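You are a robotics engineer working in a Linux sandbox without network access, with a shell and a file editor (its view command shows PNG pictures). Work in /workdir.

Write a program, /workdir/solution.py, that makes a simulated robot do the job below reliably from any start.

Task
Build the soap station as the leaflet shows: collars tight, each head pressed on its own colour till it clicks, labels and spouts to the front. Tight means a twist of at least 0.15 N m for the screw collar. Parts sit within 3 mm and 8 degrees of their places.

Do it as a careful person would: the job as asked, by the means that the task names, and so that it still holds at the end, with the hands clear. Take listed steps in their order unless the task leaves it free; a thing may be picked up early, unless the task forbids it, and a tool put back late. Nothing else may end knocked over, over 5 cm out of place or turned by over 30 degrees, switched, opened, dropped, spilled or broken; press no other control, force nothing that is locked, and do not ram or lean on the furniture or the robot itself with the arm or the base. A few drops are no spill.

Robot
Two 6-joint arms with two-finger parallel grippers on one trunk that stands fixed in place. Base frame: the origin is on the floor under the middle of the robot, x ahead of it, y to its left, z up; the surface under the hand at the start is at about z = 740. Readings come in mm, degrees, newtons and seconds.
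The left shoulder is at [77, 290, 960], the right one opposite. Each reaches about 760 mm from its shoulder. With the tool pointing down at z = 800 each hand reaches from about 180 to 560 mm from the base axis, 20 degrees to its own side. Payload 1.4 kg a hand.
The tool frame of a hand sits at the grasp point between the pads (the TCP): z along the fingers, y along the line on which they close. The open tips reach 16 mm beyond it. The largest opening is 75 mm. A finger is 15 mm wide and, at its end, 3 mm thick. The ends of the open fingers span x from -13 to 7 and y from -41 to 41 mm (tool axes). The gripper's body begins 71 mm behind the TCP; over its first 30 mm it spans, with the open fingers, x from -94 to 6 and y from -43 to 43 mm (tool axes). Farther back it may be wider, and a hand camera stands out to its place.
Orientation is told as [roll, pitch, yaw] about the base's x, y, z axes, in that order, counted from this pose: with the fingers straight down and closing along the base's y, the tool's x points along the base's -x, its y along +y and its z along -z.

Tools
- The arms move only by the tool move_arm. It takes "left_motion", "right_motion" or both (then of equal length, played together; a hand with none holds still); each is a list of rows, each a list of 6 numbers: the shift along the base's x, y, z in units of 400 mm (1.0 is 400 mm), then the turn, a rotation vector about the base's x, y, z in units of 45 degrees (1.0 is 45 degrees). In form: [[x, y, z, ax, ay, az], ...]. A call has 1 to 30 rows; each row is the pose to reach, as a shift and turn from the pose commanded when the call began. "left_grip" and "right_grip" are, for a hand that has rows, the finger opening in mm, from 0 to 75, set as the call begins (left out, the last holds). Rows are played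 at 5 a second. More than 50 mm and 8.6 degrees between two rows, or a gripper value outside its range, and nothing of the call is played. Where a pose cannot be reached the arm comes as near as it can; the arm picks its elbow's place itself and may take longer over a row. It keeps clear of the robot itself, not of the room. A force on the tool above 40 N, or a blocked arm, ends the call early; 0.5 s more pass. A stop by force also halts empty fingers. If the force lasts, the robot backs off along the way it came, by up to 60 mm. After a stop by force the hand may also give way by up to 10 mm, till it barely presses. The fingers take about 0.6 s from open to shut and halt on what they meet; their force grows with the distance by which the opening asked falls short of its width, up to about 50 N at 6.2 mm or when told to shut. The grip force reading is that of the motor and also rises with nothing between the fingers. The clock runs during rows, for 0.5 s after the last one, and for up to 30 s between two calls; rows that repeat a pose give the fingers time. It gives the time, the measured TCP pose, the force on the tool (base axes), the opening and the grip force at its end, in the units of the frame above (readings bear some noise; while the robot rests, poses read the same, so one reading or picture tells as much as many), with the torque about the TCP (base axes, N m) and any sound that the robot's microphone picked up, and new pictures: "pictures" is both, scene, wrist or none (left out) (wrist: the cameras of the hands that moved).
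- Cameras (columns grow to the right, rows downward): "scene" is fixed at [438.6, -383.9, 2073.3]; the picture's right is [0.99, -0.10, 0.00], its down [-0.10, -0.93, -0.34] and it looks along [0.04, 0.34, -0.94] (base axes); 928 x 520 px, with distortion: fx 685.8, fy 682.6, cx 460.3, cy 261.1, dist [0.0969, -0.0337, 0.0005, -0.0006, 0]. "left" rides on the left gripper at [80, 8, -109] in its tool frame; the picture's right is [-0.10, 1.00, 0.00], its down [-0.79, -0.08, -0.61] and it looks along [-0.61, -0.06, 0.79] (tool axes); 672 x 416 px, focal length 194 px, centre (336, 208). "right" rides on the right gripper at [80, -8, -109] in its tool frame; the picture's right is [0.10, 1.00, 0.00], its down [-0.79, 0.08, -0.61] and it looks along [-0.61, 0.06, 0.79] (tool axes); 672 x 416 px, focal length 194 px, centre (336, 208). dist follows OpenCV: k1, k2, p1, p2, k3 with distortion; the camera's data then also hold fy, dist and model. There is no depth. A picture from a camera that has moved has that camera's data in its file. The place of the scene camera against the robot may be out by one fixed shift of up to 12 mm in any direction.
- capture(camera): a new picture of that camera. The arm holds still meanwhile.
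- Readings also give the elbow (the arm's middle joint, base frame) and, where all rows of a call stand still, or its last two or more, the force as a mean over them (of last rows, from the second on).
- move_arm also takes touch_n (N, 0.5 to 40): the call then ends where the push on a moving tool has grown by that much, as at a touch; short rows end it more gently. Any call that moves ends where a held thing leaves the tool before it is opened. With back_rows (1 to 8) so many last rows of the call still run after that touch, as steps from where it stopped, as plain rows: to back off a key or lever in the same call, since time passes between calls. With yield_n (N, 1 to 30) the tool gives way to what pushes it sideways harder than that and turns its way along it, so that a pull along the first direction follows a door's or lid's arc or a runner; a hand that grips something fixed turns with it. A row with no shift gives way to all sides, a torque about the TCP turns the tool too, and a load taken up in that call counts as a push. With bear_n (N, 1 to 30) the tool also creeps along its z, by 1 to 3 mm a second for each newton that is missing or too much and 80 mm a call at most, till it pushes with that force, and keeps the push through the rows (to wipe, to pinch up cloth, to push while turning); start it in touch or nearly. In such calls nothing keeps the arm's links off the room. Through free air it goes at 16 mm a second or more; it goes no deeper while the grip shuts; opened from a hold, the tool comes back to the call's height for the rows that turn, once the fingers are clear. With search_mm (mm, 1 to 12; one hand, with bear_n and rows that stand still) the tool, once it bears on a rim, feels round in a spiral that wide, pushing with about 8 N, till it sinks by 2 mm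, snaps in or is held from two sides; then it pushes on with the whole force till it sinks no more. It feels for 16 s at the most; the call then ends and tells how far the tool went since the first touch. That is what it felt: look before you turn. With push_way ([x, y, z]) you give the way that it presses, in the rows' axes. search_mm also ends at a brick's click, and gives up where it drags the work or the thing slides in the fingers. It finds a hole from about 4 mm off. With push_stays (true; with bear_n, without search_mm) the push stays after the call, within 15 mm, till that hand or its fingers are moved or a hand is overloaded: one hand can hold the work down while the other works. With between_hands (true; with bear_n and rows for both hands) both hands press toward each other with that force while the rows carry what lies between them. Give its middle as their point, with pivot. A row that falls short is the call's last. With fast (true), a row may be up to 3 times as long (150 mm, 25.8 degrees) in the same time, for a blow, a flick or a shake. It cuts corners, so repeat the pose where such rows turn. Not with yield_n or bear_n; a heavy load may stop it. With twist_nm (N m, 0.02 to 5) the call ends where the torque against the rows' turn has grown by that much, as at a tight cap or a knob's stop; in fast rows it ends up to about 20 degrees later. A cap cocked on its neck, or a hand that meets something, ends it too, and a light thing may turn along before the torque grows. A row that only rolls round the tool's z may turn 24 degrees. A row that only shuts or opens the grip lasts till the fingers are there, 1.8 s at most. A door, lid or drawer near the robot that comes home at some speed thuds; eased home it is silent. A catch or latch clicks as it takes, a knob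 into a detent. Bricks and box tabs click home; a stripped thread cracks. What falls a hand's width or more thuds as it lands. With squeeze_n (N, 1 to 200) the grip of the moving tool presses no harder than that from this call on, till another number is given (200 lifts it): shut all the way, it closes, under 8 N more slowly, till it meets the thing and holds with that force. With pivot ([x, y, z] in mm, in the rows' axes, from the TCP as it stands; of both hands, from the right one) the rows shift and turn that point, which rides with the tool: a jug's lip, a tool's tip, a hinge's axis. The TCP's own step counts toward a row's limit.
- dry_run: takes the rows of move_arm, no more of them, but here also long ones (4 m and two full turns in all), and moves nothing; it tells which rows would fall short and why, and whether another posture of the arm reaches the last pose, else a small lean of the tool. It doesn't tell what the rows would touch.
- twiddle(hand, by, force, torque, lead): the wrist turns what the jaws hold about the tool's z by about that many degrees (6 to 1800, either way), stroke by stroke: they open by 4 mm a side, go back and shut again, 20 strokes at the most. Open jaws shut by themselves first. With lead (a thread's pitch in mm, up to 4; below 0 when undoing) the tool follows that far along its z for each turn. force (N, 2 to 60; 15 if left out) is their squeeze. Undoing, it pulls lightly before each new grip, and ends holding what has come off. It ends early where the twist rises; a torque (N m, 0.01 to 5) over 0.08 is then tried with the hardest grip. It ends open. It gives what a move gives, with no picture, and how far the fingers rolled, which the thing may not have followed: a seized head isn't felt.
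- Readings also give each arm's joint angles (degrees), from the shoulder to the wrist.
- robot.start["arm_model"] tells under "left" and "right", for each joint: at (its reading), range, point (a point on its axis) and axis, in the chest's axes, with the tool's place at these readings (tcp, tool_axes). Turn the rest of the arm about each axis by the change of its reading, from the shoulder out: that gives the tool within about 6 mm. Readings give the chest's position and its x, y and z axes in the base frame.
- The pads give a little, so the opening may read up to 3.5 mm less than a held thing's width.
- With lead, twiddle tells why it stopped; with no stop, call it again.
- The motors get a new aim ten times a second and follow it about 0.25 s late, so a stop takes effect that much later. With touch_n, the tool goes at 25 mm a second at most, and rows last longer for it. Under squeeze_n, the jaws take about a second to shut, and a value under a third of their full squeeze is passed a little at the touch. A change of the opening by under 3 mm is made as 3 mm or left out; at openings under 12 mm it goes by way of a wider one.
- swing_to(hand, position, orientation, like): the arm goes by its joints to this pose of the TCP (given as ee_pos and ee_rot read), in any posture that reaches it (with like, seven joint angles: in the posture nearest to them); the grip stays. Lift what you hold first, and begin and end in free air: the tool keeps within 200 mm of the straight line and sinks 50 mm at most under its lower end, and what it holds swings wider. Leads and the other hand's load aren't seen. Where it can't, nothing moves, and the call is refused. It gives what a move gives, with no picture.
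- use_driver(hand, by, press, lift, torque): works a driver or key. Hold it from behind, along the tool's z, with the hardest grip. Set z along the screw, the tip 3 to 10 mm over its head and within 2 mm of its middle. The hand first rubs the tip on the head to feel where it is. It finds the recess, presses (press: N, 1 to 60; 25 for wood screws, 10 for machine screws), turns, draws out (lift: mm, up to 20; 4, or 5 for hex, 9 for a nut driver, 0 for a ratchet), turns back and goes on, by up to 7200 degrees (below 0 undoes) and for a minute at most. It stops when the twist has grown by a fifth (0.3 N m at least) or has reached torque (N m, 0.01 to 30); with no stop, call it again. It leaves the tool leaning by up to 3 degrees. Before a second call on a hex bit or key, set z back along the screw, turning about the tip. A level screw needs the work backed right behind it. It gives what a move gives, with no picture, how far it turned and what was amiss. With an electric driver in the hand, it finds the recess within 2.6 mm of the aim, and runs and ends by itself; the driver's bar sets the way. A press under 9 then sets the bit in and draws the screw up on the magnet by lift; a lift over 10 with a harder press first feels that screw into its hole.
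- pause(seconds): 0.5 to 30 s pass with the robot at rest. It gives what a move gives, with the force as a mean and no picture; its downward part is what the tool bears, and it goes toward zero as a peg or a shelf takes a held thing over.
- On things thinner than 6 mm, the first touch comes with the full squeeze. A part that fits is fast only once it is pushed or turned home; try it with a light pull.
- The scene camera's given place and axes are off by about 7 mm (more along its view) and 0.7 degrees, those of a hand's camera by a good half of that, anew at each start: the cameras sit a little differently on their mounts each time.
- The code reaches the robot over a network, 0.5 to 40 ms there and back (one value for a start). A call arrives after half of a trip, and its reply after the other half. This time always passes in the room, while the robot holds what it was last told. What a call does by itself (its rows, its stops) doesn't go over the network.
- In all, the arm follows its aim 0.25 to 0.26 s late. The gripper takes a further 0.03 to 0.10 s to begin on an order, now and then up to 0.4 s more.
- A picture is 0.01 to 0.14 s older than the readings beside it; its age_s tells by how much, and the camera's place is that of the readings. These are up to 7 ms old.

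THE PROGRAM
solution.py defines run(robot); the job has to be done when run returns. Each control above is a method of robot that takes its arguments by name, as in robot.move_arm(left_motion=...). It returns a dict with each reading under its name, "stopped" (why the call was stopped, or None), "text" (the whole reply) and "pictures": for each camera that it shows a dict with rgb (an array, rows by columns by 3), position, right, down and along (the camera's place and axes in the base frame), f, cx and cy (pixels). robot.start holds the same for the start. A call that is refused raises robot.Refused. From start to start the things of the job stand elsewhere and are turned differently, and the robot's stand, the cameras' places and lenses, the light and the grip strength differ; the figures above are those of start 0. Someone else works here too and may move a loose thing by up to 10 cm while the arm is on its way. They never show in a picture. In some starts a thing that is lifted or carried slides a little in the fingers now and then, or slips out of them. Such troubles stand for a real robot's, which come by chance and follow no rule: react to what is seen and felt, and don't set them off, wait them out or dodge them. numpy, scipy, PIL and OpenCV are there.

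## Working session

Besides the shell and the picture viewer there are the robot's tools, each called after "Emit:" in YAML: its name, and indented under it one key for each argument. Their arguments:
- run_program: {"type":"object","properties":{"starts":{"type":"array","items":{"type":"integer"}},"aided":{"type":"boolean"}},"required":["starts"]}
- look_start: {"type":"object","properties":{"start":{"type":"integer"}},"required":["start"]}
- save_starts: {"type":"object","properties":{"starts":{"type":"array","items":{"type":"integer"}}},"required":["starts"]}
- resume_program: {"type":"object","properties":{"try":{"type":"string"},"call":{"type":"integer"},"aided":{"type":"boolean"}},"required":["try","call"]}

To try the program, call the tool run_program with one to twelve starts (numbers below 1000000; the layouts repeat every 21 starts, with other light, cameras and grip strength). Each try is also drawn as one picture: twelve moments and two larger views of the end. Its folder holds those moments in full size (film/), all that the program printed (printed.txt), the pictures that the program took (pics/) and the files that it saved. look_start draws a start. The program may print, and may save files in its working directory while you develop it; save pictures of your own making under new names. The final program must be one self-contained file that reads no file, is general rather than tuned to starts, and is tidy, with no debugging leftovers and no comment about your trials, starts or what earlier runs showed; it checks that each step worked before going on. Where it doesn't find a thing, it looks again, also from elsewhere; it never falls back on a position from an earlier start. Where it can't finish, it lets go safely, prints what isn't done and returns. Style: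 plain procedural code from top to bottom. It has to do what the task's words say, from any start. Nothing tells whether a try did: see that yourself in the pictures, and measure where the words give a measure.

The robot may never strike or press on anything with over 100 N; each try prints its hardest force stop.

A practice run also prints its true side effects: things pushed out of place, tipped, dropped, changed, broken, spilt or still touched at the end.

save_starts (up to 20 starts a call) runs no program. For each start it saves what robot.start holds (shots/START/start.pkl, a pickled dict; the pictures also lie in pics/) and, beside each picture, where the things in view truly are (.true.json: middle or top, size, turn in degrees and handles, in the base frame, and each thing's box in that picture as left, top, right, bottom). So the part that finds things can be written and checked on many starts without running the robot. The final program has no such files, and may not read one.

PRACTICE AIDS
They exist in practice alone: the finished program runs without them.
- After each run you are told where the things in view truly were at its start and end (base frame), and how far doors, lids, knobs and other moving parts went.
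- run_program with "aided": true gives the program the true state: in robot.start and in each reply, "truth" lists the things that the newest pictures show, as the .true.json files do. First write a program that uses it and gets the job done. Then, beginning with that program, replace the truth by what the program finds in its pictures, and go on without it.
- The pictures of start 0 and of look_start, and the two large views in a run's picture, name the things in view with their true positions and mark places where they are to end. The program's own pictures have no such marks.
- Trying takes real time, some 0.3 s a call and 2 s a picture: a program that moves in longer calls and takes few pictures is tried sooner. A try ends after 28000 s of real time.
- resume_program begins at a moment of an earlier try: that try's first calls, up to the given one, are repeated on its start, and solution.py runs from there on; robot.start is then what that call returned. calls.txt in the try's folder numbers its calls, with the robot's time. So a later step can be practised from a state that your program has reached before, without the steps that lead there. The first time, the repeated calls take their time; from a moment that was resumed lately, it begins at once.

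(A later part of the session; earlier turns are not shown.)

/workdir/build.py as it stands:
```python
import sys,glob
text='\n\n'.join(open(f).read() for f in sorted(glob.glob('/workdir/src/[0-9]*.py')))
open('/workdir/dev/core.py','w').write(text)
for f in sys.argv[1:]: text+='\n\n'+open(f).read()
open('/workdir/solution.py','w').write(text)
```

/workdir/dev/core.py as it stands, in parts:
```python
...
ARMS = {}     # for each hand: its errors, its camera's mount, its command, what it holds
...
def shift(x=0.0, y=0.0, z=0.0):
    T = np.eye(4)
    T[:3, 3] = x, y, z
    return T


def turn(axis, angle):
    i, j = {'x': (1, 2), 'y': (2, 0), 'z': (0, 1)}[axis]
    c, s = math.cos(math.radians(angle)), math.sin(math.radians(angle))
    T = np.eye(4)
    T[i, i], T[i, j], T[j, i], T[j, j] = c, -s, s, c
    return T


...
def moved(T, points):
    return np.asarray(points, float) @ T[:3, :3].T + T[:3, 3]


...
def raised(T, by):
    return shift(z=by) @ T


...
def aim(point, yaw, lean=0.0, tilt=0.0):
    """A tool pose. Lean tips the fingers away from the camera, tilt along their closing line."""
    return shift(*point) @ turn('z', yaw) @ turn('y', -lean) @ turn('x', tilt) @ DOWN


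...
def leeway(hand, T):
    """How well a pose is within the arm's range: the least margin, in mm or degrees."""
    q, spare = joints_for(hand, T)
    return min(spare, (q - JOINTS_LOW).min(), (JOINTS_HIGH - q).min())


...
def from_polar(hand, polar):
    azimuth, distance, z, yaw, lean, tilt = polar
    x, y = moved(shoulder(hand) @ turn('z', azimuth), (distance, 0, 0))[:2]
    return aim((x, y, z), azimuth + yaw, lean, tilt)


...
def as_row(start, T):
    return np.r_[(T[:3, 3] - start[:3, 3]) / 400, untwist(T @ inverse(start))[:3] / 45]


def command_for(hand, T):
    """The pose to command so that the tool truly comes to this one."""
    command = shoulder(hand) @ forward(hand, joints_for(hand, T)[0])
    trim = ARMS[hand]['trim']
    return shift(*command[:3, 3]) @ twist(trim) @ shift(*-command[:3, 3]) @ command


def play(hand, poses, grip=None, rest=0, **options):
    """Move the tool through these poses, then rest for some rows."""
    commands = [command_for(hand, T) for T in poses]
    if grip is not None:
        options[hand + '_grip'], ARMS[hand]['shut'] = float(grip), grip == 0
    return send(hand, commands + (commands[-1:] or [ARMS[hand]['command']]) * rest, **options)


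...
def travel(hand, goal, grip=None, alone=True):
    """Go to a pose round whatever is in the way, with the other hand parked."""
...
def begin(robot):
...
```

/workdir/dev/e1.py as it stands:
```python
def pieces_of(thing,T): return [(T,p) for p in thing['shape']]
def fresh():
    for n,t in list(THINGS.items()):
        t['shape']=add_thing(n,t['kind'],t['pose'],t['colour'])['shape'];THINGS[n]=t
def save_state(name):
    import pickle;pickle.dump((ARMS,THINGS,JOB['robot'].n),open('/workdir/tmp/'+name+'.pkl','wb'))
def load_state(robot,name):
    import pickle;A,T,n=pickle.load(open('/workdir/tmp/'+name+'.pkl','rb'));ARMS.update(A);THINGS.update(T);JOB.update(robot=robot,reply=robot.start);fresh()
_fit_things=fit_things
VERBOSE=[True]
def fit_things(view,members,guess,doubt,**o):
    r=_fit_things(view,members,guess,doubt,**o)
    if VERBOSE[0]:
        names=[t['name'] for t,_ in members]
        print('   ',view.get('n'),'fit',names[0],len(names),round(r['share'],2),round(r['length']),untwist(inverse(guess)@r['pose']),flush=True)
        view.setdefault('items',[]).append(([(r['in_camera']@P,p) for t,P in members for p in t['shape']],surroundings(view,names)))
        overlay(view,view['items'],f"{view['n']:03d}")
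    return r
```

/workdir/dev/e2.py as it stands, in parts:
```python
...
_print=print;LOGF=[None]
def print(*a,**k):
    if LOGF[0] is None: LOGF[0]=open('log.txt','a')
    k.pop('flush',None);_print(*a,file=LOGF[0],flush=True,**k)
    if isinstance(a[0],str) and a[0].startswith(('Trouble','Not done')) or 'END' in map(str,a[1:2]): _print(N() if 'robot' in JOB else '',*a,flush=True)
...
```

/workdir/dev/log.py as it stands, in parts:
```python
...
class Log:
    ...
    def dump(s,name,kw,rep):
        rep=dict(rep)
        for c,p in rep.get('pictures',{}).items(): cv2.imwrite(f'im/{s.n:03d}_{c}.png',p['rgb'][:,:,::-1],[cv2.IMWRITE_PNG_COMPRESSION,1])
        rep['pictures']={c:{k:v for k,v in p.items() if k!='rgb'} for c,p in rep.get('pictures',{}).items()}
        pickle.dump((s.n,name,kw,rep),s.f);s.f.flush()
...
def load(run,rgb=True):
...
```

```bash
cd /workdir && grep -n "teal head" runs/027_start63/log.txt | head -20; python - <<'E'
import sys;sys.path.insert(0,'dev')
from log import load
C=load('runs/027_start63',False)
import re
for c in C:
    t=c[3].get('text','')
    if 'body' in t: print(c[0],c[1],t[:700]);print(c[3]['left_ee_pos'],c[3]['left_ee_rot'],c[3]['left_joint angles'])
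E
```

```text
670:603 take left teal head w27 [ 41.  151.1 762.   18.6 -40.    0. ] in thing [-74.1 -40.    0. ]
674:    606 fit teal head 1 0.58 36 [ 0.   0.1  0.6 -2.7  1.5 -1. ]
681:    612 fit teal head 1 0.58 37 [ 0.  -0.1  0.2  0.3  0.1 -0.6]
688:    618 fit teal head 1 0.57 37 [-0.   0.  -0.  -0.1 -0.2 -0.5]
695:    624 fit teal head 1 0.57 37 [-0.   0.   0.  -0.   0.  -0.4]
696:Trouble: the fingers missed the teal head
698:627 take left teal head w27 [ 41.  151.1 762.   18.6 -40.    0. ] in thing [-74.1 -40.    0. ]
702:    629 fit teal head 1 0.58 47 [ 0.   0.   0.8 -2.2  1.8  0.1]
708:631 take left teal head w27 [ 41.  151.1 762.   18.6 -40.    0. ] in thing [-74.1 -40.    0. ]
712:    633 fit teal head 1 0.59 47 [ 0.   0.   0.4 -1.9  1.9  0.2]
718:635 take left teal head w27 [ 41.  151.1 762.   18.6 -40.    0. ] in thing [-74.1 -40.    0. ]
722:    637 fit teal head 1 0.58 47 [ 0.   0.   0.6 -2.   1.8  0.1]
896:813 take left teal head w27 [ 40.5 151.4 762.    4.1 -40.    0. ] in thing [-89. -40.   0.]
900:    816 fit teal head 1 0.58 46 [ 0.   0.   1.1 -1.7  1.8 -0.5]
907:    822 fit teal head 1 0.6 46 [-0.   0.  -0.  -0.1 -0.2 -0.4]
914:    828 fit teal head 1 0.6 46 [ 0.  -0.   0.   0.   0.1 -0.1]
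921:    834 fit teal head 1 0.59 46 [-0.  -0.  -0.  -0.  -0.  -0.1]
923:Trouble: the fingers missed the teal head
925:837 take left teal head w27 [ 40.  151.3 762.  -10.3 -40.    0. ] in thing [-104.  -40.    0.]
929:    839 fit teal head 1 0.6 41 [ 0.   0.   0.5 -1.9  1.6 -0.9]
605 move_arm time_s: 948.8
left_ee_pos: [191.4, 411.7, 842.9]
left_ee_rot: [0.5, 30.4, 47.0]
left_contact_force: [-1.1, -1.5, 2.1]
left_torque: [0.0, 0.02, -0.01]
left_opening: 43.4
left_grasp_force: 0.1
left_joint angles: [-42.8, 27.5, 0.0, 117.5, 65.3, 88.4, 3.6]
left_elbow: [164.1, 396.1, 1194.2]
left hand out of reach, approached as far as the arm can: row 8 (row 8: the arm would meet the robot's body; short by 5.0 mm and 1.0 degrees)
right_ee_pos: [293.3, -427.0, 996.6]
right_ee_rot: [0.7, -1.1, -31.6]
right_contact_force: [1.8, 0.5, 0.7]
right_torque: [0.03, 0.01, 0.0]
right_opening: 43.7
right_grasp_force: 0.1
right_joint angles: [-29.3, 7.2, 0.0, 93.0, 78.7, 89.4, 2.3]
right_elbow: [105.9, -326.0
[191.4, 411.7, 842.9] [0.5, 30.4, 47.0] [-42.8, 27.5, 0.0, 117.5, 65.3, 88.4, 3.6]
607 move_arm time_s: 949.8
left_ee_pos: [190.9, 412.0, 842.9]
left_ee_rot: [0.6, 30.4, 47.2]
left_contact_force: [0.5, -1.3, 1.3]
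left_torque: [0.02, -0.03, -0.03]
left_opening: 43.4
left_grasp_force: 0.0
left_joint angles: [-43.0, 27.5, 0.0, 117.5, 65.4, 88.4, 3.7]
left_elbow: [164.0, 397.1, 1193.9]
left hand out of reach, approached as far as the arm can: row 2 (row 2: the arm would meet the robot's body; short by 5.0 mm and 1.0 degrees)
right_ee_pos: [293.3, -427.0, 996.6]
right_ee_rot: [0.7, -1.1, -31.6]
right_contact_force: [2.4, -0.4, -0.1]
right_torque: [0.0, 0.01, 0.01]
right_opening: 43.7
right_grasp_force: 0.1
right_joint angles: [-29.3, 7.2, 0.0, 93.0, 78.7, 89.4, 2.3]
right_elbow: [105.9, -32
[190.9, 412.0, 842.9] [0.6, 30.4, 47.2] [-43.0, 27.5, 0.0, 117.5, 65.4, 88.4, 3.7]
608 move_arm time_s: 950.6
left_ee_pos: [190.9, 412.0, 842.9]
left_ee_rot: [0.6, 30.5, 47.2]
left_contact_force: [-0.7, -0.5, 1.6]
left_torque: [0.02, 0.05, -0.01]
left_opening: 43.4
left_grasp_force: 0.1
left_joint angles: [-43.0, 27.5, 0.0, 117.5, 65.4, 88.4, 3.7]
left_elbow: [164.0, 397.1, 1193.9]
left hand out of reach, approached as far as the arm can: row 1 (row 1: the arm would meet the robot's body; short by 12.0 mm and 2.0 degrees)
right_ee_pos: [293.3, -427.0, 996.6]
right_ee_rot: [0.7, -1.1, -31.6]
right_contact_force: [1.1, -0.4, 0.1]
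right_torque: [0.01, -0.02, 0.0]
right_opening: 43.7
right_grasp_force: 0.1
right_joint angles: [-29.3, 7.2, 0.0, 93.0, 78.7, 89.4, 2.3]
right_elbow: [105.9, -3
[190.9, 412.0, 842.9] [0.6, 30.5, 47.2] [-43.0, 27.5, 0.0, 117.5, 65.4, 88.4, 3.7]
609 move_arm time_s: 951.3
left_ee_pos: [190.8, 411.8, 842.8]
left_ee_rot: [0.6, 30.5, 47.2]
left_contact_force: [0.0, -0.6, 0.9]
left_torque: [-0.03, 0.02, -0.02]
left_opening: 43.4
left_grasp_force: 0.1
left_joint angles: [-43.0, 27.5, 0.0, 117.5, 65.4, 88.4, 3.7]
left_elbow: [164.0, 397.1, 1193.9]
left hand out of reach, approached as far as the arm can: row 1 (row 1: the arm would meet the robot's body; short by 16.0 mm and 3.0 degrees)
right_ee_pos: [293.3, -427.0, 996.6]
right_ee_rot: [0.7, -1.1, -31.6]
right_contact_force: [1.8, -1.1, -0.3]
right_torque: [-0.04, 0.02, -0.02]
right_opening: 43.7
right_grasp_force: 0.1
right_joint angles: [-29.3, 7.2, 0.0, 93.0, 78.7, 89.4, 2.3]
right_elbow: [105.9,
[190.8, 411.8, 842.8] [0.6, 30.5, 47.2] [-43.0, 27.5, 0.0, 117.5, 65.4, 88.4, 3.7]
610 move_arm time_s: 952.0
left_ee_pos: [190.8, 411.7, 842.8]
left_ee_rot: [0.6, 30.5, 47.2]
left_contact_force: [-0.1, -0.6, 0.9]
left_torque: [0.02, 0.04, -0.04]
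left_opening: 43.4
left_grasp_force: 0.0
left_joint angles: [-43.0, 27.5, 0.0, 117.5, 65.4, 88.4, 3.7]
left_elbow: [164.0, 397.1, 1193.9]
left hand out of reach, approached as far as the arm can: row 1 (row 1: the arm would meet the robot's body; short by 16.0 mm and 3.0 degrees)
right_ee_pos: [293.2, -427.0, 996.6]
right_ee_rot: [0.7, -1.1, -31.6]
right_contact_force: [1.9, -0.3, -0.4]
right_torque: [0.01, 0.0, -0.02]
right_opening: 43.7
right_grasp_force: 0.1
right_joint angles: [-29.3, 7.2, 0.0, 93.0, 78.7, 89.4, 2.3]
right_elbow: [105.9, -
[190.8, 411.7, 842.8] [0.6, 30.5, 47.2] [-43.0, 27.5, 0.0, 117.5, 65.4, 88.4, 3.7]
611 move_arm time_s: 952.7
left_ee_pos: [190.8, 411.7, 842.8]
left_ee_rot: [0.6, 30.5, 47.2]
left_contact_force: [-0.3, -0.4, 1.4]
left_torque: [0.03, 0.0, -0.04]
left_opening: 43.4
left_grasp_force: 0.0
left_joint angles: [-43.0, 27.5, 0.0, 117.6, 65.4, 88.4, 3.7]
left_elbow: [164.0, 397.1, 1193.9]
left hand out of reach, approached as far as the arm can: row 1 (row 1: the arm would meet the robot's body; short by 16.0 mm and 3.0 degrees)
right_ee_pos: [293.2, -427.0, 996.6]
right_ee_rot: [0.7, -1.1, -31.6]
right_contact_force: [0.5, -0.2, 0.1]
right_torque: [0.0, -0.01, -0.05]
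right_opening: 43.7
right_grasp_force: 0.0
right_joint angles: [-29.3, 7.2, 0.0, 93.0, 78.7, 89.4, 2.3]
right_elbow: [105.9, -3
[190.8, 411.7, 842.8] [0.6, 30.5, 47.2] [-43.0, 27.5, 0.0, 117.6, 65.4, 88.4, 3.7]
613 move_arm time_s: 953.7
left_ee_pos: [190.8, 411.7, 842.8]
left_ee_rot: [0.6, 30.5, 47.2]
left_contact_force: [-0.3, -0.3, 1.5]
left_torque: [0.01, 0.03, -0.04]
left_opening: 43.4
left_grasp_force: 0.1
left_joint angles: [-43.0, 27.5, 0.0, 117.6, 65.4, 88.4, 3.7]
left_elbow: [164.0, 397.1, 1193.9]
left hand out of reach, approached as far as the arm can: row 2 (row 2: the arm would meet the robot's body; short by 6.0 mm and 1.0 degrees)
right_ee_pos: [293.2, -427.0, 996.6]
right_ee_rot: [0.7, -1.1, -31.6]
right_contact_force: [1.6, -0.8, -0.4]
right_torque: [-0.04, 0.01, -0.03]
right_opening: 43.7
right_grasp_force: 0.0
right_joint angles: [-29.3, 7.2, 0.0, 93.0, 78.7, 89.4, 2.3]
right_elbow: [105.9, 
[190.8, 411.7, 842.8] [0.6, 30.5, 47.2] [-43.0, 27.5, 0.0, 117.6, 65.4, 88.4, 3.7]
614 move_arm time_s: 954.5
left_ee_pos: [190.8, 411.7, 842.8]
left_ee_rot: [0.6, 30.5, 47.2]
left_contact_force: [0.4, -1.1, 2.2]
left_torque: [-0.01, 0.02, -0.04]
left_opening: 43.4
left_grasp_force: 0.0
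left_joint angles: [-43.0, 27.5, 0.0, 117.6, 65.4, 88.4, 3.7]
left_elbow: [164.0, 397.1, 1193.9]
left hand out of reach, approached as far as the arm can: row 1 (row 1: the arm would meet the robot's body; short by 12.0 mm and 2.0 degrees)
right_ee_pos: [293.2, -427.0, 996.6]
right_ee_rot: [0.7, -1.1, -31.6]
right_contact_force: [0.9, -1.1, 1.1]
right_torque: [0.0, 0.04, -0.04]
right_opening: 43.7
right_grasp_force: 0.1
right_joint angles: [-29.3, 7.2, 0.0, 93.0, 78.7, 89.4, 2.3]
right_elbow: [105.9, -3
[190.8, 411.7, 842.8] [0.6, 30.5, 47.2] [-43.0, 27.5, 0.0, 117.6, 65.4, 88.4, 3.7]
615 move_arm time_s: 955.2
left_ee_pos: [190.8, 411.7, 842.8]
left_ee_rot: [0.6, 30.5, 47.2]
left_contact_force: [0.1, 0.3, 1.7]
left_torque: [-0.01, 0.01, -0.05]
left_opening: 43.4
left_grasp_force: 0.0
left_joint angles: [-43.0, 27.5, 0.0, 117.6, 65.3, 88.4, 3.7]
left_elbow: [164.0, 397.1, 1193.9]
left hand out of reach, approached as far as the arm can: row 1 (row 1: the arm would meet the robot's body; short by 15.0 mm and 3.0 degrees)
right_ee_pos: [293.2, -427.0, 996.6]
right_ee_rot: [0.7, -1.1, -31.6]
right_contact_force: [1.1, -0.6, 0.6]
right_torque: [0.03, 0.0, -0.02]
right_opening: 43.7
right_grasp_force: 0.1
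right_joint angles: [-29.3, 7.2, 0.0, 93.0, 78.7, 89.4, 2.3]
right_elbow: [105.9, -32
[190.8, 411.7, 842.8] [0.6, 30.5, 47.2] [-43.0, 27.5, 0.0, 117.6, 65.3, 88.4, 3.7]
616 move_arm time_s: 955.9
left_ee_pos: [190.8, 411.7, 842.8]
left_ee_rot: [0.6, 30.5, 47.2]
left_contact_force: [-0.5, -1.1, 1.5]
left_torque: [0.0, -0.02, 0.01]
left_opening: 43.4
left_grasp_force: 0.1
left_joint angles: [-43.0, 27.5, 0.0, 117.6, 65.3, 88.4, 3.7]
left_elbow: [164.0, 397.1, 1193.9]
left hand out of reach, approached as far as the arm can: row 1 (row 1: the arm would meet the robot's body; short by 16.0 mm and 3.0 degrees)
right_ee_pos: [293.2, -427.0, 996.6]
right_ee_rot: [0.7, -1.1, -31.6]
right_contact_force: [1.5, -0.3, -0.1]
right_torque: [-0.01, -0.02, -0.01]
right_opening: 43.7
right_grasp_force: 0.1
right_joint angles: [-29.3, 7.2, 0.0, 93.0, 78.7, 89.4, 2.3]
right_elbow: [105.9,
[190.8, 411.7, 842.8] [0.6, 30.5, 47.2] [-43.0, 27.5, 0.0, 117.6, 65.3, 88.4, 3.7]
617 move_arm time_s: 956.6
left_ee_pos: [190.9, 411.6, 842.7]
left_ee_rot: [0.6, 30.5, 47.2]
left_contact_force: [-0.4, -1.1, 0.7]
left_torque: [0.0, 0.01, -0.03]
left_opening: 43.4
left_grasp_force: 0.0
left_joint angles: [-42.9, 27.6, 0.0, 117.6, 65.3, 88.4, 3.7]
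left_elbow: [164.0, 397.1, 1193.9]
left hand out of reach, approached as far as the arm can: row 1 (row 1: the arm would meet the robot's body; short by 16.0 mm and 3.0 degrees)
right_ee_pos: [293.2, -427.0, 996.6]
right_ee_rot: [0.7, -1.1, -31.6]
right_contact_force: [1.2, -0.9, 1.1]
right_torque: [0.0, -0.02, 0.0]
right_opening: 43.7
right_grasp_force: 0.1
right_joint angles: [-29.3, 7.2, 0.0, 93.0, 78.7, 89.4, 2.3]
right_elbow: [105.9, -326
[190.9, 411.6, 842.7] [0.6, 30.5, 47.2] [-42.9, 27.6, 0.0, 117.6, 65.3, 88.4, 3.7]
619 move_arm time_s: 957.6
left_ee_pos: [190.9, 411.6, 842.7]
left_ee_rot: [0.6, 30.5, 47.2]
left_contact_force: [-0.3, -0.7, 2.8]
left_torque: [0.01, -0.01, -0.03]
left_opening: 43.4
left_grasp_force: 0.1
left_joint angles: [-42.9, 27.6, 0.0, 117.6, 65.3, 88.4, 3.7]
left_elbow: [164.0, 397.1, 1193.9]
left hand out of reach, approached as far as the arm can: row 2 (row 2: the arm would meet the robot's body; short by 5.0 mm and 1.0 degrees)
right_ee_pos: [293.2, -427.0, 996.6]
right_ee_rot: [0.7, -1.1, -31.6]
right_contact_force: [0.9, -0.3, 0.9]
right_torque: [0.03, 0.01, -0.01]
right_opening: 43.7
right_grasp_force: 0.0
right_joint angles: [-29.4, 7.2, 0.0, 93.0, 78.7, 89.4, 2.3]
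right_elbow: [105.9, -
[190.9, 411.6, 842.7] [0.6, 30.5, 47.2] [-42.9, 27.6, 0.0, 117.6, 65.3, 88.4, 3.7]
620 move_arm time_s: 958.4
left_ee_pos: [190.9, 411.6, 842.7]
left_ee_rot: [0.6, 30.5, 47.2]
left_contact_force: [-1.4, -0.9, 1.5]
left_torque: [-0.06, 0.04, -0.02]
left_opening: 43.4
left_grasp_force: 0.0
left_joint angles: [-42.9, 27.6, 0.0, 117.6, 65.3, 88.4, 3.7]
left_elbow: [164.0, 397.1, 1193.9]
left hand out of reach, approached as far as the arm can: row 1 (row 1: the arm would meet the robot's body; short by 11.0 mm and 2.0 degrees)
right_ee_pos: [293.2, -427.0, 996.6]
right_ee_rot: [0.7, -1.1, -31.6]
right_contact_force: [1.2, -0.6, 0.7]
right_torque: [0.02, 0.02, -0.02]
right_opening: 43.7
right_grasp_force: 0.0
right_joint angles: [-29.4, 7.2, 0.0, 93.0, 78.7, 89.4, 2.3]
right_elbow: [105.9, 
[190.9, 411.6, 842.7] [0.6, 30.5, 47.2] [-42.9, 27.6, 0.0, 117.6, 65.3, 88.4, 3.7]
621 move_arm time_s: 959.1
left_ee_pos: [190.9, 411.6, 842.7]
left_ee_rot: [0.6, 30.5, 47.2]
left_contact_force: [-0.1, -1.7, 0.8]
left_torque: [0.0, 0.01, -0.01]
left_opening: 43.4
left_grasp_force: 0.0
left_joint angles: [-42.9, 27.6, 0.0, 117.6, 65.3, 88.4, 3.7]
left_elbow: [164.0, 397.1, 1193.9]
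left hand out of reach, approached as far as the arm can: row 1 (row 1: the arm would meet the robot's body; short by 15.0 mm and 3.0 degrees)
right_ee_pos: [293.2, -427.0, 996.6]
right_ee_rot: [0.7, -1.1, -31.6]
right_contact_force: [0.6, 0.2, 1.3]
right_torque: [-0.01, 0.01, -0.04]
right_opening: 43.7
right_grasp_force: 0.1
right_joint angles: [-29.4, 7.2, 0.0, 93.0, 78.7, 89.4, 2.3]
right_elbow: [105.9, -3
[190.9, 411.6, 842.7] [0.6, 30.5, 47.2] [-42.9, 27.6, 0.0, 117.6, 65.3, 88.4, 3.7]
622 move_arm time_s: 959.8
left_ee_pos: [190.9, 411.6, 842.7]
left_ee_rot: [0.6, 30.5, 47.2]
left_contact_force: [-0.5, -1.6, 0.7]
left_torque: [-0.04, 0.02, -0.06]
left_opening: 43.4
left_grasp_force: 0.0
left_joint angles: [-42.9, 27.6, 0.0, 117.6, 65.3, 88.4, 3.7]
left_elbow: [164.0, 397.1, 1193.9]
left hand out of reach, approached as far as the arm can: row 1 (row 1: the arm would meet the robot's body; short by 16.0 mm and 3.0 degrees)
right_ee_pos: [293.2, -427.0, 996.6]
right_ee_rot: [0.7, -1.1, -31.6]
right_contact_force: [-0.4, -0.7, 0.1]
right_torque: [-0.02, -0.01, 0.0]
right_opening: 43.7
right_grasp_force: 0.1
right_joint angles: [-29.4, 7.2, 0.0, 93.0, 78.7, 89.4, 2.3]
right_elbow: [105.9,
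[190.9, 411.6, 842.7] [0.6, 30.5, 47.2] [-42.9, 27.6, 0.0, 117.6, 65.3, 88.4, 3.7]
623 move_arm time_s: 960.5
left_ee_pos: [190.9, 411.6, 842.7]
left_ee_rot: [0.6, 30.5, 47.2]
left_contact_force: [-1.0, -1.5, 0.8]
left_torque: [0.02, 0.02, -0.02]
left_opening: 43.4
left_grasp_force: 0.2
left_joint angles: [-42.9, 27.6, 0.0, 117.6, 65.3, 88.4, 3.7]
left_elbow: [164.0, 397.1, 1193.9]
left hand out of reach, approached as far as the arm can: row 1 (row 1: the arm would meet the robot's body; short by 17.0 mm and 3.0 degrees)
right_ee_pos: [293.2, -427.0, 996.6]
right_ee_rot: [0.7, -1.1, -31.6]
right_contact_force: [0.8, -1.0, -0.8]
right_torque: [-0.02, 0.0, 0.03]
right_opening: 43.7
right_grasp_force: 0.1
right_joint angles: [-29.4, 7.2, 0.0, 93.0, 78.7, 89.4, 2.3]
right_elbow: [105.9, -
[190.9, 411.6, 842.7] [0.6, 30.5, 47.2] [-42.9, 27.6, 0.0, 117.6, 65.3, 88.4, 3.7]
628 move_arm time_s: 972.9
left_ee_pos: [187.8, 421.7, 813.4]
left_ee_rot: [-0.4, 36.1, 31.1]
left_contact_force: [0.4, -0.2, 0.5]
left_torque: [0.0, 0.02, -0.06]
left_opening: 43.4
left_grasp_force: 0.2
left_joint angles: [-38.4, 37.9, 0.0, 113.6, 64.4, 93.9, -5.9]
left_elbow: [203.1, 412.9, 1168.0]
left hand out of reach, approached as far as the arm can: row 11 (row 11: the arm would meet the robot's body; short by 12.0 mm and 8.0 degrees)
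right_ee_pos: [293.2, -426.9, 996.7]
right_ee_rot: [0.7, -1.1, -31.6]
right_contact_force: [0.4, -0.6, -0.1]
right_torque: [0.02, -0.01, -0.02]
right_opening: 43.7
right_grasp_force: 0.1
right_joint angles: [-29.4, 7.2, 0.0, 93.0, 78.7, 89.4, 2.3]
right_elbow: [105.
[187.8, 421.7, 813.4] [-0.4, 36.1, 31.1] [-38.4, 37.9, 0.0, 113.6, 64.4, 93.9, -5.9]
< truncated lines 344-1396 >
...4.6, 64.7, 97.2, -10.5]
left_elbow: [211.1, 404.0, 1166.9]
left hand out of reach, approached as far as the arm can: row 1 (row 1: the arm would meet the robot's body; short by 11.0 mm and 3.0 degrees)
right_ee_pos: [290.3, -430.6, 987.5]
right_ee_rot: [1.2, 0.2, -31.2]
right_contact_force: [0.6, 0.6, -0.1]
right_torque: [-0.03, 0.01, 0.03]
right_opening: 38.0
right_grasp_force: 0.1
right_joint angles: [-30.4, 8.2, 0.0, 94.2, 77.9, 88.8, 0.8]
right_elbow: [110.0
[183.2, 419.5, 814.4] [-1.0, 38.1, 21.2] [-34.5, 38.2, 0.0, 114.6, 64.7, 97.2, -10.5]
879 move_arm time_s: 1301.3
left_ee_pos: [183.2, 419.5, 814.4]
left_ee_rot: [-1.0, 38.1, 21.2]
left_contact_force: [-0.5, 0.6, 1.4]
left_torque: [-0.01, 0.02, -0.04]
left_opening: 43.4
left_grasp_force: 0.0
left_joint angles: [-34.5, 38.2, 0.0, 114.6, 64.7, 97.2, -10.5]
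left_elbow: [211.1, 404.0, 1166.9]
left hand out of reach, approached as far as the arm can: row 1 (row 1: the arm would meet the robot's body; short by 12.0 mm and 3.0 degrees)
right_ee_pos: [290.3, -430.6, 987.5]
right_ee_rot: [1.2, 0.2, -31.2]
right_contact_force: [-0.8, 0.4, -0.8]
right_torque: [0.03, -0.02, 0.01]
right_opening: 38.0
right_grasp_force: 0.1
right_joint angles: [-30.4, 8.2, 0.0, 94.2, 77.9, 88.8, 0.8]
right_elbow: [110.
[183.2, 419.5, 814.4] [-1.0, 38.1, 21.2] [-34.5, 38.2, 0.0, 114.6, 64.7, 97.2, -10.5]
883 move_arm time_s: 1306.2
left_ee_pos: [183.7, 419.3, 837.2]
left_ee_rot: [-1.0, 38.0, 21.3]
left_contact_force: [0.6, -1.3, -2.2]
left_torque: [0.05, -0.04, -0.03]
left_opening: 43.4
left_grasp_force: 0.1
left_joint angles: [-34.4, 34.6, 0.0, 114.0, 68.9, 97.1, -10.4]
left_elbow: [199.9, 396.0, 1176.9]
left hand out of reach, approached as far as the arm can: row 4 (row 4: the arm would meet the robot's body; short by 5.0 mm and 0.0 degrees)
right_ee_pos: [290.3, -430.6, 987.5]
right_ee_rot: [1.2, 0.2, -31.2]
right_contact_force: [-0.1, 0.4, 0.3]
right_torque: [0.01, -0.02, 0.01]
right_opening: 38.0
right_grasp_force: 0.1
right_joint angles: [-30.4, 8.2, 0.0, 94.2, 77.9, 88.8, 0.8]
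right_elbow: [110.0
[183.7, 419.3, 837.2] [-1.0, 38.0, 21.3] [-34.4, 34.6, 0.0, 114.0, 68.9, 97.1, -10.4]
884 move_arm time_s: 1312.4
left_ee_pos: [183.9, 419.4, 837.3]
left_ee_rot: [-1.0, 38.0, 21.3]
left_contact_force: [0.6, 0.6, -1.7]
left_torque: [0.02, -0.04, -0.01]
left_opening: 43.4
left_grasp_force: 0.1
left_joint angles: [-34.4, 34.5, 0.0, 113.9, 68.9, 97.1, -10.4]
left_elbow: [199.9, 396.0, 1176.9]
left hand out of reach, approached as far as the arm can: row 1 (row 1: the arm would meet the robot's body; short by 16.0 mm and 1.0 degrees)
right_ee_pos: [290.3, -430.5, 987.6]
right_ee_rot: [1.2, 0.2, -31.2]
right_contact_force: [0.4, -0.5, -0.5]
right_torque: [-0.01, -0.03, -0.01]
right_opening: 38.0
right_grasp_force: 0.1
right_joint angles: [-30.4, 8.2, 0.0, 94.2, 77.9, 88.8, 0.8]
right_elbow: [11
[183.9, 419.4, 837.3] [-1.0, 38.0, 21.3] [-34.4, 34.5, 0.0, 113.9, 68.9, 97.1, -10.4]
886 move_arm time_s: 1313.3
left_ee_pos: [183.9, 419.4, 837.3]
left_ee_rot: [-1.0, 38.0, 21.3]
left_contact_force: [0.3, 0.0, -2.0]
left_torque: [0.02, -0.04, -0.01]
left_opening: 43.4
left_grasp_force: 0.0
left_joint angles: [-34.4, 34.5, 0.0, 113.9, 68.9, 97.1, -10.4]
left_elbow: [199.9, 396.0, 1176.9]
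left hand out of reach, approached as far as the arm can: row 2 (row 2: the arm would meet the robot's body; short by 5.0 mm and 0.0 degrees)
right_ee_pos: [290.3, -430.5, 987.6]
right_ee_rot: [1.2, 0.2, -31.2]
right_contact_force: [0.5, -0.8, 0.4]
right_torque: [0.03, 0.01, 0.04]
right_opening: 38.0
right_grasp_force: 0.1
right_joint angles: [-30.4, 8.2, 0.0, 94.2, 77.9, 88.8, 0.8]
right_elbow: [110.0, 
[183.9, 419.4, 837.3] [-1.0, 38.0, 21.3] [-34.4, 34.5, 0.0, 113.9, 68.9, 97.1, -10.4]
887 move_arm time_s: 1314.1
left_ee_pos: [183.9, 419.4, 837.3]
left_ee_rot: [-1.0, 38.0, 21.3]
left_contact_force: [0.5, -0.4, -1.0]
left_torque: [0.04, 0.0, 0.0]
left_opening: 43.4
left_grasp_force: 0.0
left_joint angles: [-34.4, 34.5, 0.0, 113.9, 68.9, 97.1, -10.4]
left_elbow: [199.9, 396.0, 1176.9]
left hand out of reach, approached as far as the arm can: row 1 (row 1: the arm would meet the robot's body; short by 11.0 mm and 1.0 degrees)
right_ee_pos: [290.3, -430.5, 987.6]
right_ee_rot: [1.2, 0.2, -31.2]
right_contact_force: [-0.3, 1.0, 0.1]
right_torque: [-0.01, -0.05, 0.03]
right_opening: 38.0
right_grasp_force: 0.0
right_joint angles: [-30.4, 8.2, 0.0, 94.2, 77.9, 88.8, 0.8]
right_elbow: [110.0, 
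[183.9, 419.4, 837.3] [-1.0, 38.0, 21.3] [-34.4, 34.5, 0.0, 113.9, 68.9, 97.1, -10.4]
888 move_arm time_s: 1314.8
left_ee_pos: [183.9, 419.4, 837.3]
left_ee_rot: [-1.0, 38.0, 21.3]
left_contact_force: [0.4, 0.3, -0.8]
left_torque: [0.03, -0.01, -0.01]
left_opening: 43.4
left_grasp_force: 0.1
left_joint angles: [-34.4, 34.5, 0.0, 113.9, 68.9, 97.1, -10.4]
left_elbow: [199.9, 396.0, 1176.9]
left hand out of reach, approached as far as the arm can: row 1 (row 1: the arm would meet the robot's body; short by 13.0 mm and 1.0 degrees)
right_ee_pos: [290.3, -430.5, 987.6]
right_ee_rot: [1.2, 0.2, -31.2]
right_contact_force: [-0.2, -0.4, 0.4]
right_torque: [0.01, -0.03, 0.0]
right_opening: 38.0
right_grasp_force: 0.1
right_joint angles: [-30.4, 8.2, 0.0, 94.2, 77.9, 88.8, 0.8]
right_elbow: [110.0
[183.9, 419.4, 837.3] [-1.0, 38.0, 21.3] [-34.4, 34.5, 0.0, 113.9, 68.9, 97.1, -10.4]
889 move_arm time_s: 1315.5
left_ee_pos: [184.0, 419.5, 837.3]
left_ee_rot: [-1.0, 38.0, 21.3]
left_contact_force: [0.6, 0.5, -1.9]
left_torque: [0.05, -0.07, 0.01]
left_opening: 43.4
left_grasp_force: 0.1
left_joint angles: [-34.4, 34.5, 0.0, 113.9, 68.9, 97.1, -10.4]
left_elbow: [199.9, 396.0, 1176.9]
left hand out of reach, approached as far as the arm can: row 1 (row 1: the arm would meet the robot's body; short by 14.0 mm and 1.0 degrees)
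right_ee_pos: [290.3, -430.5, 987.6]
right_ee_rot: [1.2, 0.2, -31.2]
right_contact_force: [0.1, 0.7, -0.4]
right_torque: [0.03, -0.02, 0.02]
right_opening: 38.0
right_grasp_force: 0.1
right_joint angles: [-30.4, 8.2, 0.0, 94.2, 77.9, 88.8, 0.8]
right_elbow: [110.0,
[184.0, 419.5, 837.3] [-1.0, 38.0, 21.3] [-34.4, 34.5, 0.0, 113.9, 68.9, 97.1, -10.4]
890 move_arm time_s: 1316.2
left_ee_pos: [184.0, 419.5, 837.3]
left_ee_rot: [-1.0, 38.0, 21.3]
left_contact_force: [0.6, 0.1, -1.7]
left_torque: [0.01, -0.04, -0.01]
left_opening: 43.4
left_grasp_force: 0.1
left_joint angles: [-34.4, 34.5, 0.0, 113.9, 68.9, 97.1, -10.4]
left_elbow: [199.9, 396.0, 1176.9]
left hand out of reach, approached as far as the arm can: row 1 (row 1: the arm would meet the robot's body; short by 14.0 mm and 1.0 degrees)
right_ee_pos: [290.3, -430.5, 987.6]
right_ee_rot: [1.2, 0.2, -31.2]
right_contact_force: [0.1, 0.9, -0.6]
right_torque: [-0.01, 0.01, 0.0]
right_opening: 38.0
right_grasp_force: 0.1
right_joint angles: [-30.4, 8.2, 0.0, 94.2, 77.9, 88.8, 0.8]
right_elbow: [110.0,
[184.0, 419.5, 837.3] [-1.0, 38.0, 21.3] [-34.4, 34.5, 0.0, 113.9, 68.9, 97.1, -10.4]
892 move_arm time_s: 1317.2
left_ee_pos: [184.0, 419.5, 837.4]
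left_ee_rot: [-1.0, 37.9, 21.3]
left_contact_force: [0.7, 0.5, -1.5]
left_torque: [0.01, -0.05, 0.01]
left_opening: 43.4
left_grasp_force: 0.0
left_joint angles: [-34.4, 34.5, 0.0, 113.9, 68.9, 97.1, -10.4]
left_elbow: [199.9, 396.0, 1176.9]
left hand out of reach, approached as far as the arm can: row 2 (row 2: the arm would meet the robot's body; short by 5.0 mm and 0.0 degrees)
right_ee_pos: [290.3, -430.5, 987.6]
right_ee_rot: [1.2, 0.2, -31.2]
right_contact_force: [0.5, 0.0, 0.1]
right_torque: [0.01, -0.03, 0.03]
right_opening: 38.0
right_grasp_force: 0.1
right_joint angles: [-30.4, 8.2, 0.0, 94.2, 77.9, 88.8, 0.8]
right_elbow: [110.0, -
[184.0, 419.5, 837.4] [-1.0, 37.9, 21.3] [-34.4, 34.5, 0.0, 113.9, 68.9, 97.1, -10.4]
893 move_arm time_s: 1318.0
left_ee_pos: [184.0, 419.5, 837.4]
left_ee_rot: [-1.0, 37.9, 21.3]
left_contact_force: [0.3, -0.1, -1.7]
left_torque: [0.0, -0.06, 0.01]
left_opening: 43.4
left_grasp_force: 0.0
left_joint angles: [-34.4, 34.5, 0.0, 113.9, 68.9, 97.1, -10.4]
left_elbow: [200.1, 395.7, 1178.0]
left hand out of reach, approached as far as the arm can: row 1 (row 1: the arm would meet the robot's body; short by 11.0 mm and 1.0 degrees)
right_ee_pos: [290.3, -430.5, 987.6]
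right_ee_rot: [1.2, 0.2, -31.2]
right_contact_force: [0.5, -0.3, -0.2]
right_torque: [-0.03, -0.05, -0.01]
right_opening: 38.0
right_grasp_force: 0.0
right_joint angles: [-30.4, 8.2, 0.0, 94.2, 77.9, 88.8, 0.8]
right_elbow: [110
[184.0, 419.5, 837.4] [-1.0, 37.9, 21.3] [-34.4, 34.5, 0.0, 113.9, 68.9, 97.1, -10.4]
894 move_arm time_s: 1318.7
left_ee_pos: [184.0, 419.5, 837.4]
left_ee_rot: [-1.0, 37.9, 21.3]
left_contact_force: [-0.1, -0.4, -0.9]
left_torque: [0.01, -0.03, -0.02]
left_opening: 43.4
left_grasp_force: 0.0
left_joint angles: [-34.4, 34.5, 0.0, 113.9, 68.9, 97.1, -10.4]
left_elbow: [200.1, 395.7, 1178.0]
left hand out of reach, approached as far as the arm can: row 1 (row 1: the arm would meet the robot's body; short by 14.0 mm and 1.0 degrees)
right_ee_pos: [290.3, -430.5, 987.6]
right_ee_rot: [1.2, 0.2, -31.2]
right_contact_force: [0.4, 0.0, 0.0]
right_torque: [0.0, -0.01, 0.01]
right_opening: 38.0
right_grasp_force: 0.1
right_joint angles: [-30.4, 8.2, 0.0, 94.2, 77.9, 88.8, 0.8]
right_elbow: [110.0
[184.0, 419.5, 837.4] [-1.0, 37.9, 21.3] [-34.4, 34.5, 0.0, 113.9, 68.9, 97.1, -10.4]
895 move_arm time_s: 1319.4
left_ee_pos: [184.0, 419.5, 837.4]
left_ee_rot: [-1.0, 37.9, 21.3]
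left_contact_force: [1.2, 0.3, -1.3]
left_torque: [0.07, -0.07, 0.0]
left_opening: 43.4
left_grasp_force: 0.2
left_joint angles: [-34.4, 34.5, 0.0, 113.9, 68.9, 97.1, -10.4]
left_elbow: [200.1, 395.7, 1178.0]
left hand out of reach, approached as far as the arm can: row 1 (row 1: the arm would meet the robot's body; short by 14.0 mm and 1.0 degrees)
right_ee_pos: [290.3, -430.5, 987.6]
right_ee_rot: [1.2, 0.2, -31.2]
right_contact_force: [-0.4, -0.2, 0.3]
right_torque: [-0.02, -0.07, 0.0]
right_opening: 38.0
right_grasp_force: 0.0
right_joint angles: [-30.4, 8.2, 0.0, 94.2, 77.9, 88.8, 0.8]
right_elbow: [110.0,
[184.0, 419.5, 837.4] [-1.0, 37.9, 21.3] [-34.4, 34.5, 0.0, 113.9, 68.9, 97.1, -10.4]
896 move_arm time_s: 1320.1
left_ee_pos: [184.0, 419.5, 837.4]
left_ee_rot: [-1.0, 37.9, 21.3]
left_contact_force: [0.1, 0.6, -1.3]
left_torque: [0.0, 0.01, -0.01]
left_opening: 43.4
left_grasp_force: 0.0
left_joint angles: [-34.4, 34.5, 0.0, 113.9, 68.9, 97.1, -10.4]
left_elbow: [200.1, 395.7, 1178.0]
left hand out of reach, approached as far as the arm can: row 1 (row 1: the arm would meet the robot's body; short by 16.0 mm and 1.0 degrees)
right_ee_pos: [290.3, -430.5, 987.6]
right_ee_rot: [1.2, 0.2, -31.2]
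right_contact_force: [0.0, -0.6, -0.1]
right_torque: [-0.01, -0.03, 0.06]
right_opening: 38.0
right_grasp_force: 0.1
right_joint angles: [-30.4, 8.2, 0.0, 94.2, 77.9, 88.8, 0.8]
right_elbow: [110.0
[184.0, 419.5, 837.4] [-1.0, 37.9, 21.3] [-34.4, 34.5, 0.0, 113.9, 68.9, 97.1, -10.4]
898 move_arm time_s: 1321.1
left_ee_pos: [184.0, 419.5, 837.4]
left_ee_rot: [-1.0, 37.9, 21.3]
left_contact_force: [0.4, 0.1, -1.5]
left_torque: [0.02, -0.05, 0.01]
left_opening: 43.4
left_grasp_force: 0.0
left_joint angles: [-34.4, 34.5, 0.0, 113.9, 68.9, 97.1, -10.4]
left_elbow: [200.1, 395.7, 1178.0]
left hand out of reach, approached as far as the arm can: row 2 (row 2: the arm would meet the robot's body; short by 6.0 mm and 0.0 degrees)
right_ee_pos: [290.3, -430.5, 987.6]
right_ee_rot: [1.2, 0.2, -31.2]
right_contact_force: [0.9, -0.3, 0.7]
right_torque: [0.04, -0.02, 0.01]
right_opening: 38.0
right_grasp_force: 0.1
right_joint angles: [-30.4, 8.2, 0.0, 94.2, 77.9, 88.8, 0.8]
right_elbow: [110.0, 
[184.0, 419.5, 837.4] [-1.0, 37.9, 21.3] [-34.4, 34.5, 0.0, 113.9, 68.9, 97.1, -10.4]
899 move_arm time_s: 1321.8
left_ee_pos: [184.0, 419.5, 837.4]
left_ee_rot: [-1.0, 37.9, 21.3]
left_contact_force: [0.8, 1.3, -1.2]
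left_torque: [0.0, -0.04, -0.04]
left_opening: 43.4
left_grasp_force: 0.1
left_joint angles: [-34.4, 34.5, 0.0, 113.9, 68.9, 97.1, -10.4]
left_elbow: [200.1, 395.7, 1178.0]
left hand out of reach, approached as far as the arm can: row 1 (row 1: the arm would meet the robot's body; short by 10.0 mm and 1.0 degrees)
right_ee_pos: [290.3, -430.5, 987.6]
right_ee_rot: [1.2, 0.2, -31.2]
right_contact_force: [0.5, 0.5, 0.7]
right_torque: [0.01, -0.01, 0.0]
right_opening: 38.0
right_grasp_force: 0.0
right_joint angles: [-30.4, 8.2, 0.0, 94.2, 77.9, 88.8, 0.8]
right_elbow: [110.0, -
[184.0, 419.5, 837.4] [-1.0, 37.9, 21.3] [-34.4, 34.5, 0.0, 113.9, 68.9, 97.1, -10.4]
900 move_arm time_s: 1322.6
left_ee_pos: [184.0, 419.5, 837.4]
left_ee_rot: [-1.0, 37.9, 21.3]
left_contact_force: [1.0, 0.3, -1.0]
left_torque: [0.0, -0.01, -0.02]
left_opening: 43.4
left_grasp_force: 0.1
left_joint angles: [-34.4, 34.5, 0.0, 113.9, 69.0, 97.1, -10.4]
left_elbow: [200.1, 395.7, 1178.0]
left hand out of reach, approached as far as the arm can: row 1 (row 1: the arm would meet the robot's body; short by 14.0 mm and 1.0 degrees)
right_ee_pos: [290.3, -430.5, 987.6]
right_ee_rot: [1.2, 0.2, -31.2]
right_contact_force: [-0.3, -0.8, -0.2]
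right_torque: [0.01, 0.0, 0.06]
right_opening: 38.0
right_grasp_force: 0.0
right_joint angles: [-30.4, 8.2, 0.0, 94.2, 77.9, 88.8, 0.8]
right_elbow: [110.0,
[184.0, 419.5, 837.4] [-1.0, 37.9, 21.3] [-34.4, 34.5, 0.0, 113.9, 69.0, 97.1, -10.4]
901 move_arm time_s: 1323.3
left_ee_pos: [184.0, 419.5, 837.4]
left_ee_rot: [-1.0, 37.9, 21.3]
left_contact_force: [0.4, 0.0, -1.2]
left_torque: [0.02, -0.03, -0.03]
left_opening: 43.4
left_grasp_force: 0.1
left_joint angles: [-34.4, 34.5, 0.0, 113.9, 69.0, 97.1, -10.4]
left_elbow: [200.1, 395.7, 1178.0]
left hand out of reach, approached as far as the arm can: row 1 (row 1: the arm would meet the robot's body; short by 15.0 mm and 1.0 degrees)
right_ee_pos: [290.3, -430.5, 987.6]
right_ee_rot: [1.2, 0.2, -31.2]
right_contact_force: [-0.3, 0.3, 0.5]
right_torque: [0.02, -0.02, -0.02]
right_opening: 38.0
right_grasp_force: 0.2
right_joint angles: [-30.4, 8.2, 0.0, 94.2, 77.9, 88.8, 0.8]
right_elbow: [110.
[184.0, 419.5, 837.4] [-1.0, 37.9, 21.3] [-34.4, 34.5, 0.0, 113.9, 69.0, 97.1, -10.4]
902 move_arm time_s: 1324.0
left_ee_pos: [184.0, 419.5, 837.4]
left_ee_rot: [-1.0, 37.9, 21.3]
left_contact_force: [-0.4, 0.9, -1.6]
left_torque: [-0.03, -0.02, -0.02]
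left_opening: 43.4
left_grasp_force: 0.0
left_joint angles: [-34.4, 34.5, 0.0, 113.9, 69.0, 97.1, -10.4]
left_elbow: [200.1, 395.7, 1178.0]
left hand out of reach, approached as far as the arm can: row 1 (row 1: the arm would meet the robot's body; short by 14.0 mm and 1.0 degrees)
right_ee_pos: [290.2, -430.5, 987.6]
right_ee_rot: [1.2, 0.2, -31.2]
right_contact_force: [1.1, -0.2, 0.6]
right_torque: [-0.02, -0.01, -0.03]
right_opening: 38.0
right_grasp_force: 0.1
right_joint angles: [-30.4, 8.2, 0.0, 94.2, 77.9, 88.8, 0.8]
right_elbow: [1
[184.0, 419.5, 837.4] [-1.0, 37.9, 21.3] [-34.4, 34.5, 0.0, 113.9, 69.0, 97.1, -10.4]
```

View /workdir/start0/pics/000_scene.png

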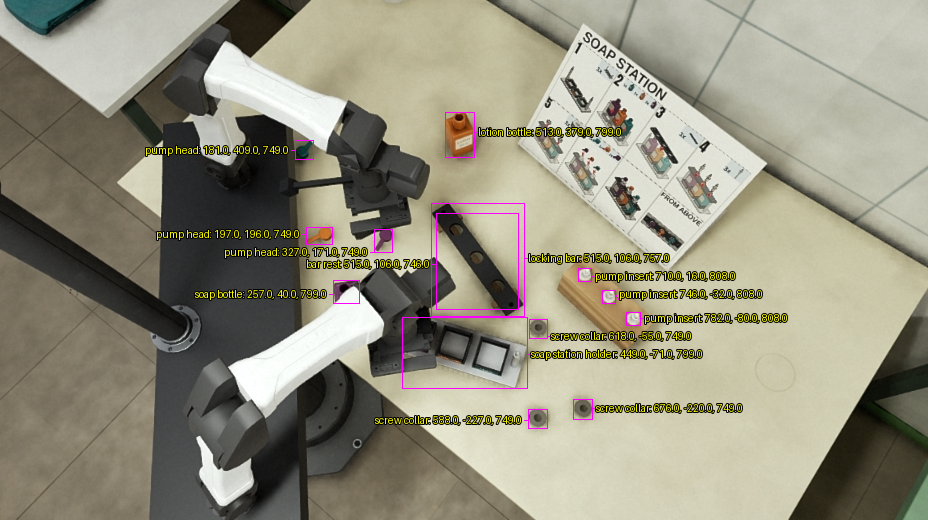

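```bash
cd /workdir && cat > dev/x_body.py <<'E'
import re
def EXPERIMENT(robot):
    begin(robot);hand='left';rng=np.random.default_rng(1);out=[]
    play(hand,[],grip=43,rest=3)
    travel(hand,from_polar(hand,(45,330,950,0,0,0)),alone=False)
    while len(out)<260:
        yaw,lean=rng.uniform(-60,150),rng.uniform(-45,40);z=rng.uniform(760,900) if rng.random()<.6 else 762
        a=rng.uniform(-30,100);c=np.array([rng.uniform(130,180),rng.uniform(330,385),z])
        B=aim(c,yaw,lean);A=shift(*moved(turn('z',a),(190,0,0)))@B
        line=[shift(*(B[:3,3]-A[:3,3])*k/19)@A for k in range(20)]
        ok=[leeway(hand,T)>1 for T in line];n=ok.index(False) if False in ok else 20
        if n<12: continue
        P=[raised(A,960-z),A]+line[1:n]
        rows=[as_row(ARMS[hand]['command'],command_for(hand,T)).tolist() for T in P]
        try: t=robot.dry_run(left_motion=rows)['text']
        except robot.Refused as e: t='REFUSED '+str(e)
        out.append((P,t))
    pickle.dump(out,open('/workdir/tmp/body.pkl','wb'))
    for P,t in out[:4]: _print(t[:500])
E
python build.py dev/aid.py dev/e1.py dev/e2.py dev/x_body.py
```

```text
(no output)
```

Emit:
run_program:
  starts: [63]

```text
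start 63: the program ran to its end; ended at 10 s after 262 calls; force stops 0; side effects: none; picture: runs/029_start63/film.png
truly, at the start (base frame, mm): soap station holder middle [449.0, -71.0, 799.0], turned -24.0 degrees; locking bar middle [515.0, 106.0, 757.0], turned -63.0 degrees; soap bottle middle [257.0, 40.0, 799.0], turned 91.0 degrees; pump insert middle [710.0, 16.0, 808.0], turned -53.0 degrees; lotion bottle middle [513.0, 379.0, 799.0], turned 16.0 degrees; pump insert middle [746.0, -32.0, 808.0], turned -53.0 degrees; gel bottle middle [370.0, 293.0, 799.0], turned -35.0 degrees; pump insert middle [782.0, -80.0, 808.0], turned -53.0 degrees; screw collar middle [618.0, -55.0, 749.0], turned -68.0 degrees; pump head middle [327.0, 171.0, 749.0], turned -34.0 degrees; screw collar middle [588.0, -227.0, 749.0], turned -47.0 degrees; pump head middle [197.0, 196.0, 749.0], turned -69.0 degrees; screw collar middle [676.0, -220.0, 749.0], turned 29.0 degrees; pump head middle [181.0, 409.0, 749.0], turned 135.0 degrees; bar rest middle [515.0, 106.0, 746.0], turned -63.0 degrees
truly, at the end (base frame, mm): soap station holder middle [449.0, -71.0, 799.0], turned -24.0 degrees; locking bar middle [515.0, 106.0, 757.0], turned -63.0 degrees; soap bottle middle [257.0, 40.0, 799.0], turned 91.0 degrees; pump insert middle [710.0, 16.0, 808.0], turned -53.0 degrees; lotion bottle middle [513.0, 379.0, 799.0], turned 16.0 degrees; pump insert middle [746.0, -32.0, 808.0], turned -53.0 degrees; gel bottle middle [370.0, 293.0, 799.0], turned -35.0 degrees; pump insert middle [782.0, -80.0, 808.0], turned -53.0 degrees; screw collar middle [618.0, -55.0, 749.0], turned -68.0 degrees; pump head middle [327.0, 171.0, 749.0], turned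 -34.0 degrees; screw collar middle [588.0, -227.0, 749.0], turned -47.0 degrees; pump head middle [197.0, 196.0, 749.0], turned -69.0 degrees; screw collar middle [676.0, -220.0, 749.0], turned 29.0 degrees; pump head middle [181.0, 409.0, 749.0], turned 135.0 degrees; kitchen roll middle [410.0, 834.0, 855.0], turned -45.0 degrees; bar rest middle [515.0, 106.0, 746.0], turned -63.0 degrees
left hand would fall short: row 12, 13, 14, 15, 16, 17, 18, 19, 20, 21 (row 12: the arm would meet the robot's body; short by 4.0 mm and 0.0 degrees; no clear posture reaches the last pose from here; it does with the tool turned by [16.0, 18.0, 18.0] degrees about the base axes)
left hand would fall short: row 17, 18, 19, 20, 21 (row 17: the arm would meet the robot's body; short by 5.0 mm and 0.0 degrees; no clear posture reaches the last pose from here)
left hand would fall short: row 19, 20, 21 (row 19: the arm would meet the robot's body; short by 12.0 mm and 0.0 degrees; no clear posture reaches the last pose from here)
left hand would fall short: row 9, 10, 11, 12, 13, 14, 15, 16, 17, 18, 19, 20, 21 (row 9: the arm would meet the robot's body; short by 4.0 mm and 0.0 degrees; no clear posture reaches the last pose from here; it does with the tool turned by [-10.0, 11.0, 1.0] degrees about the base axes)
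```

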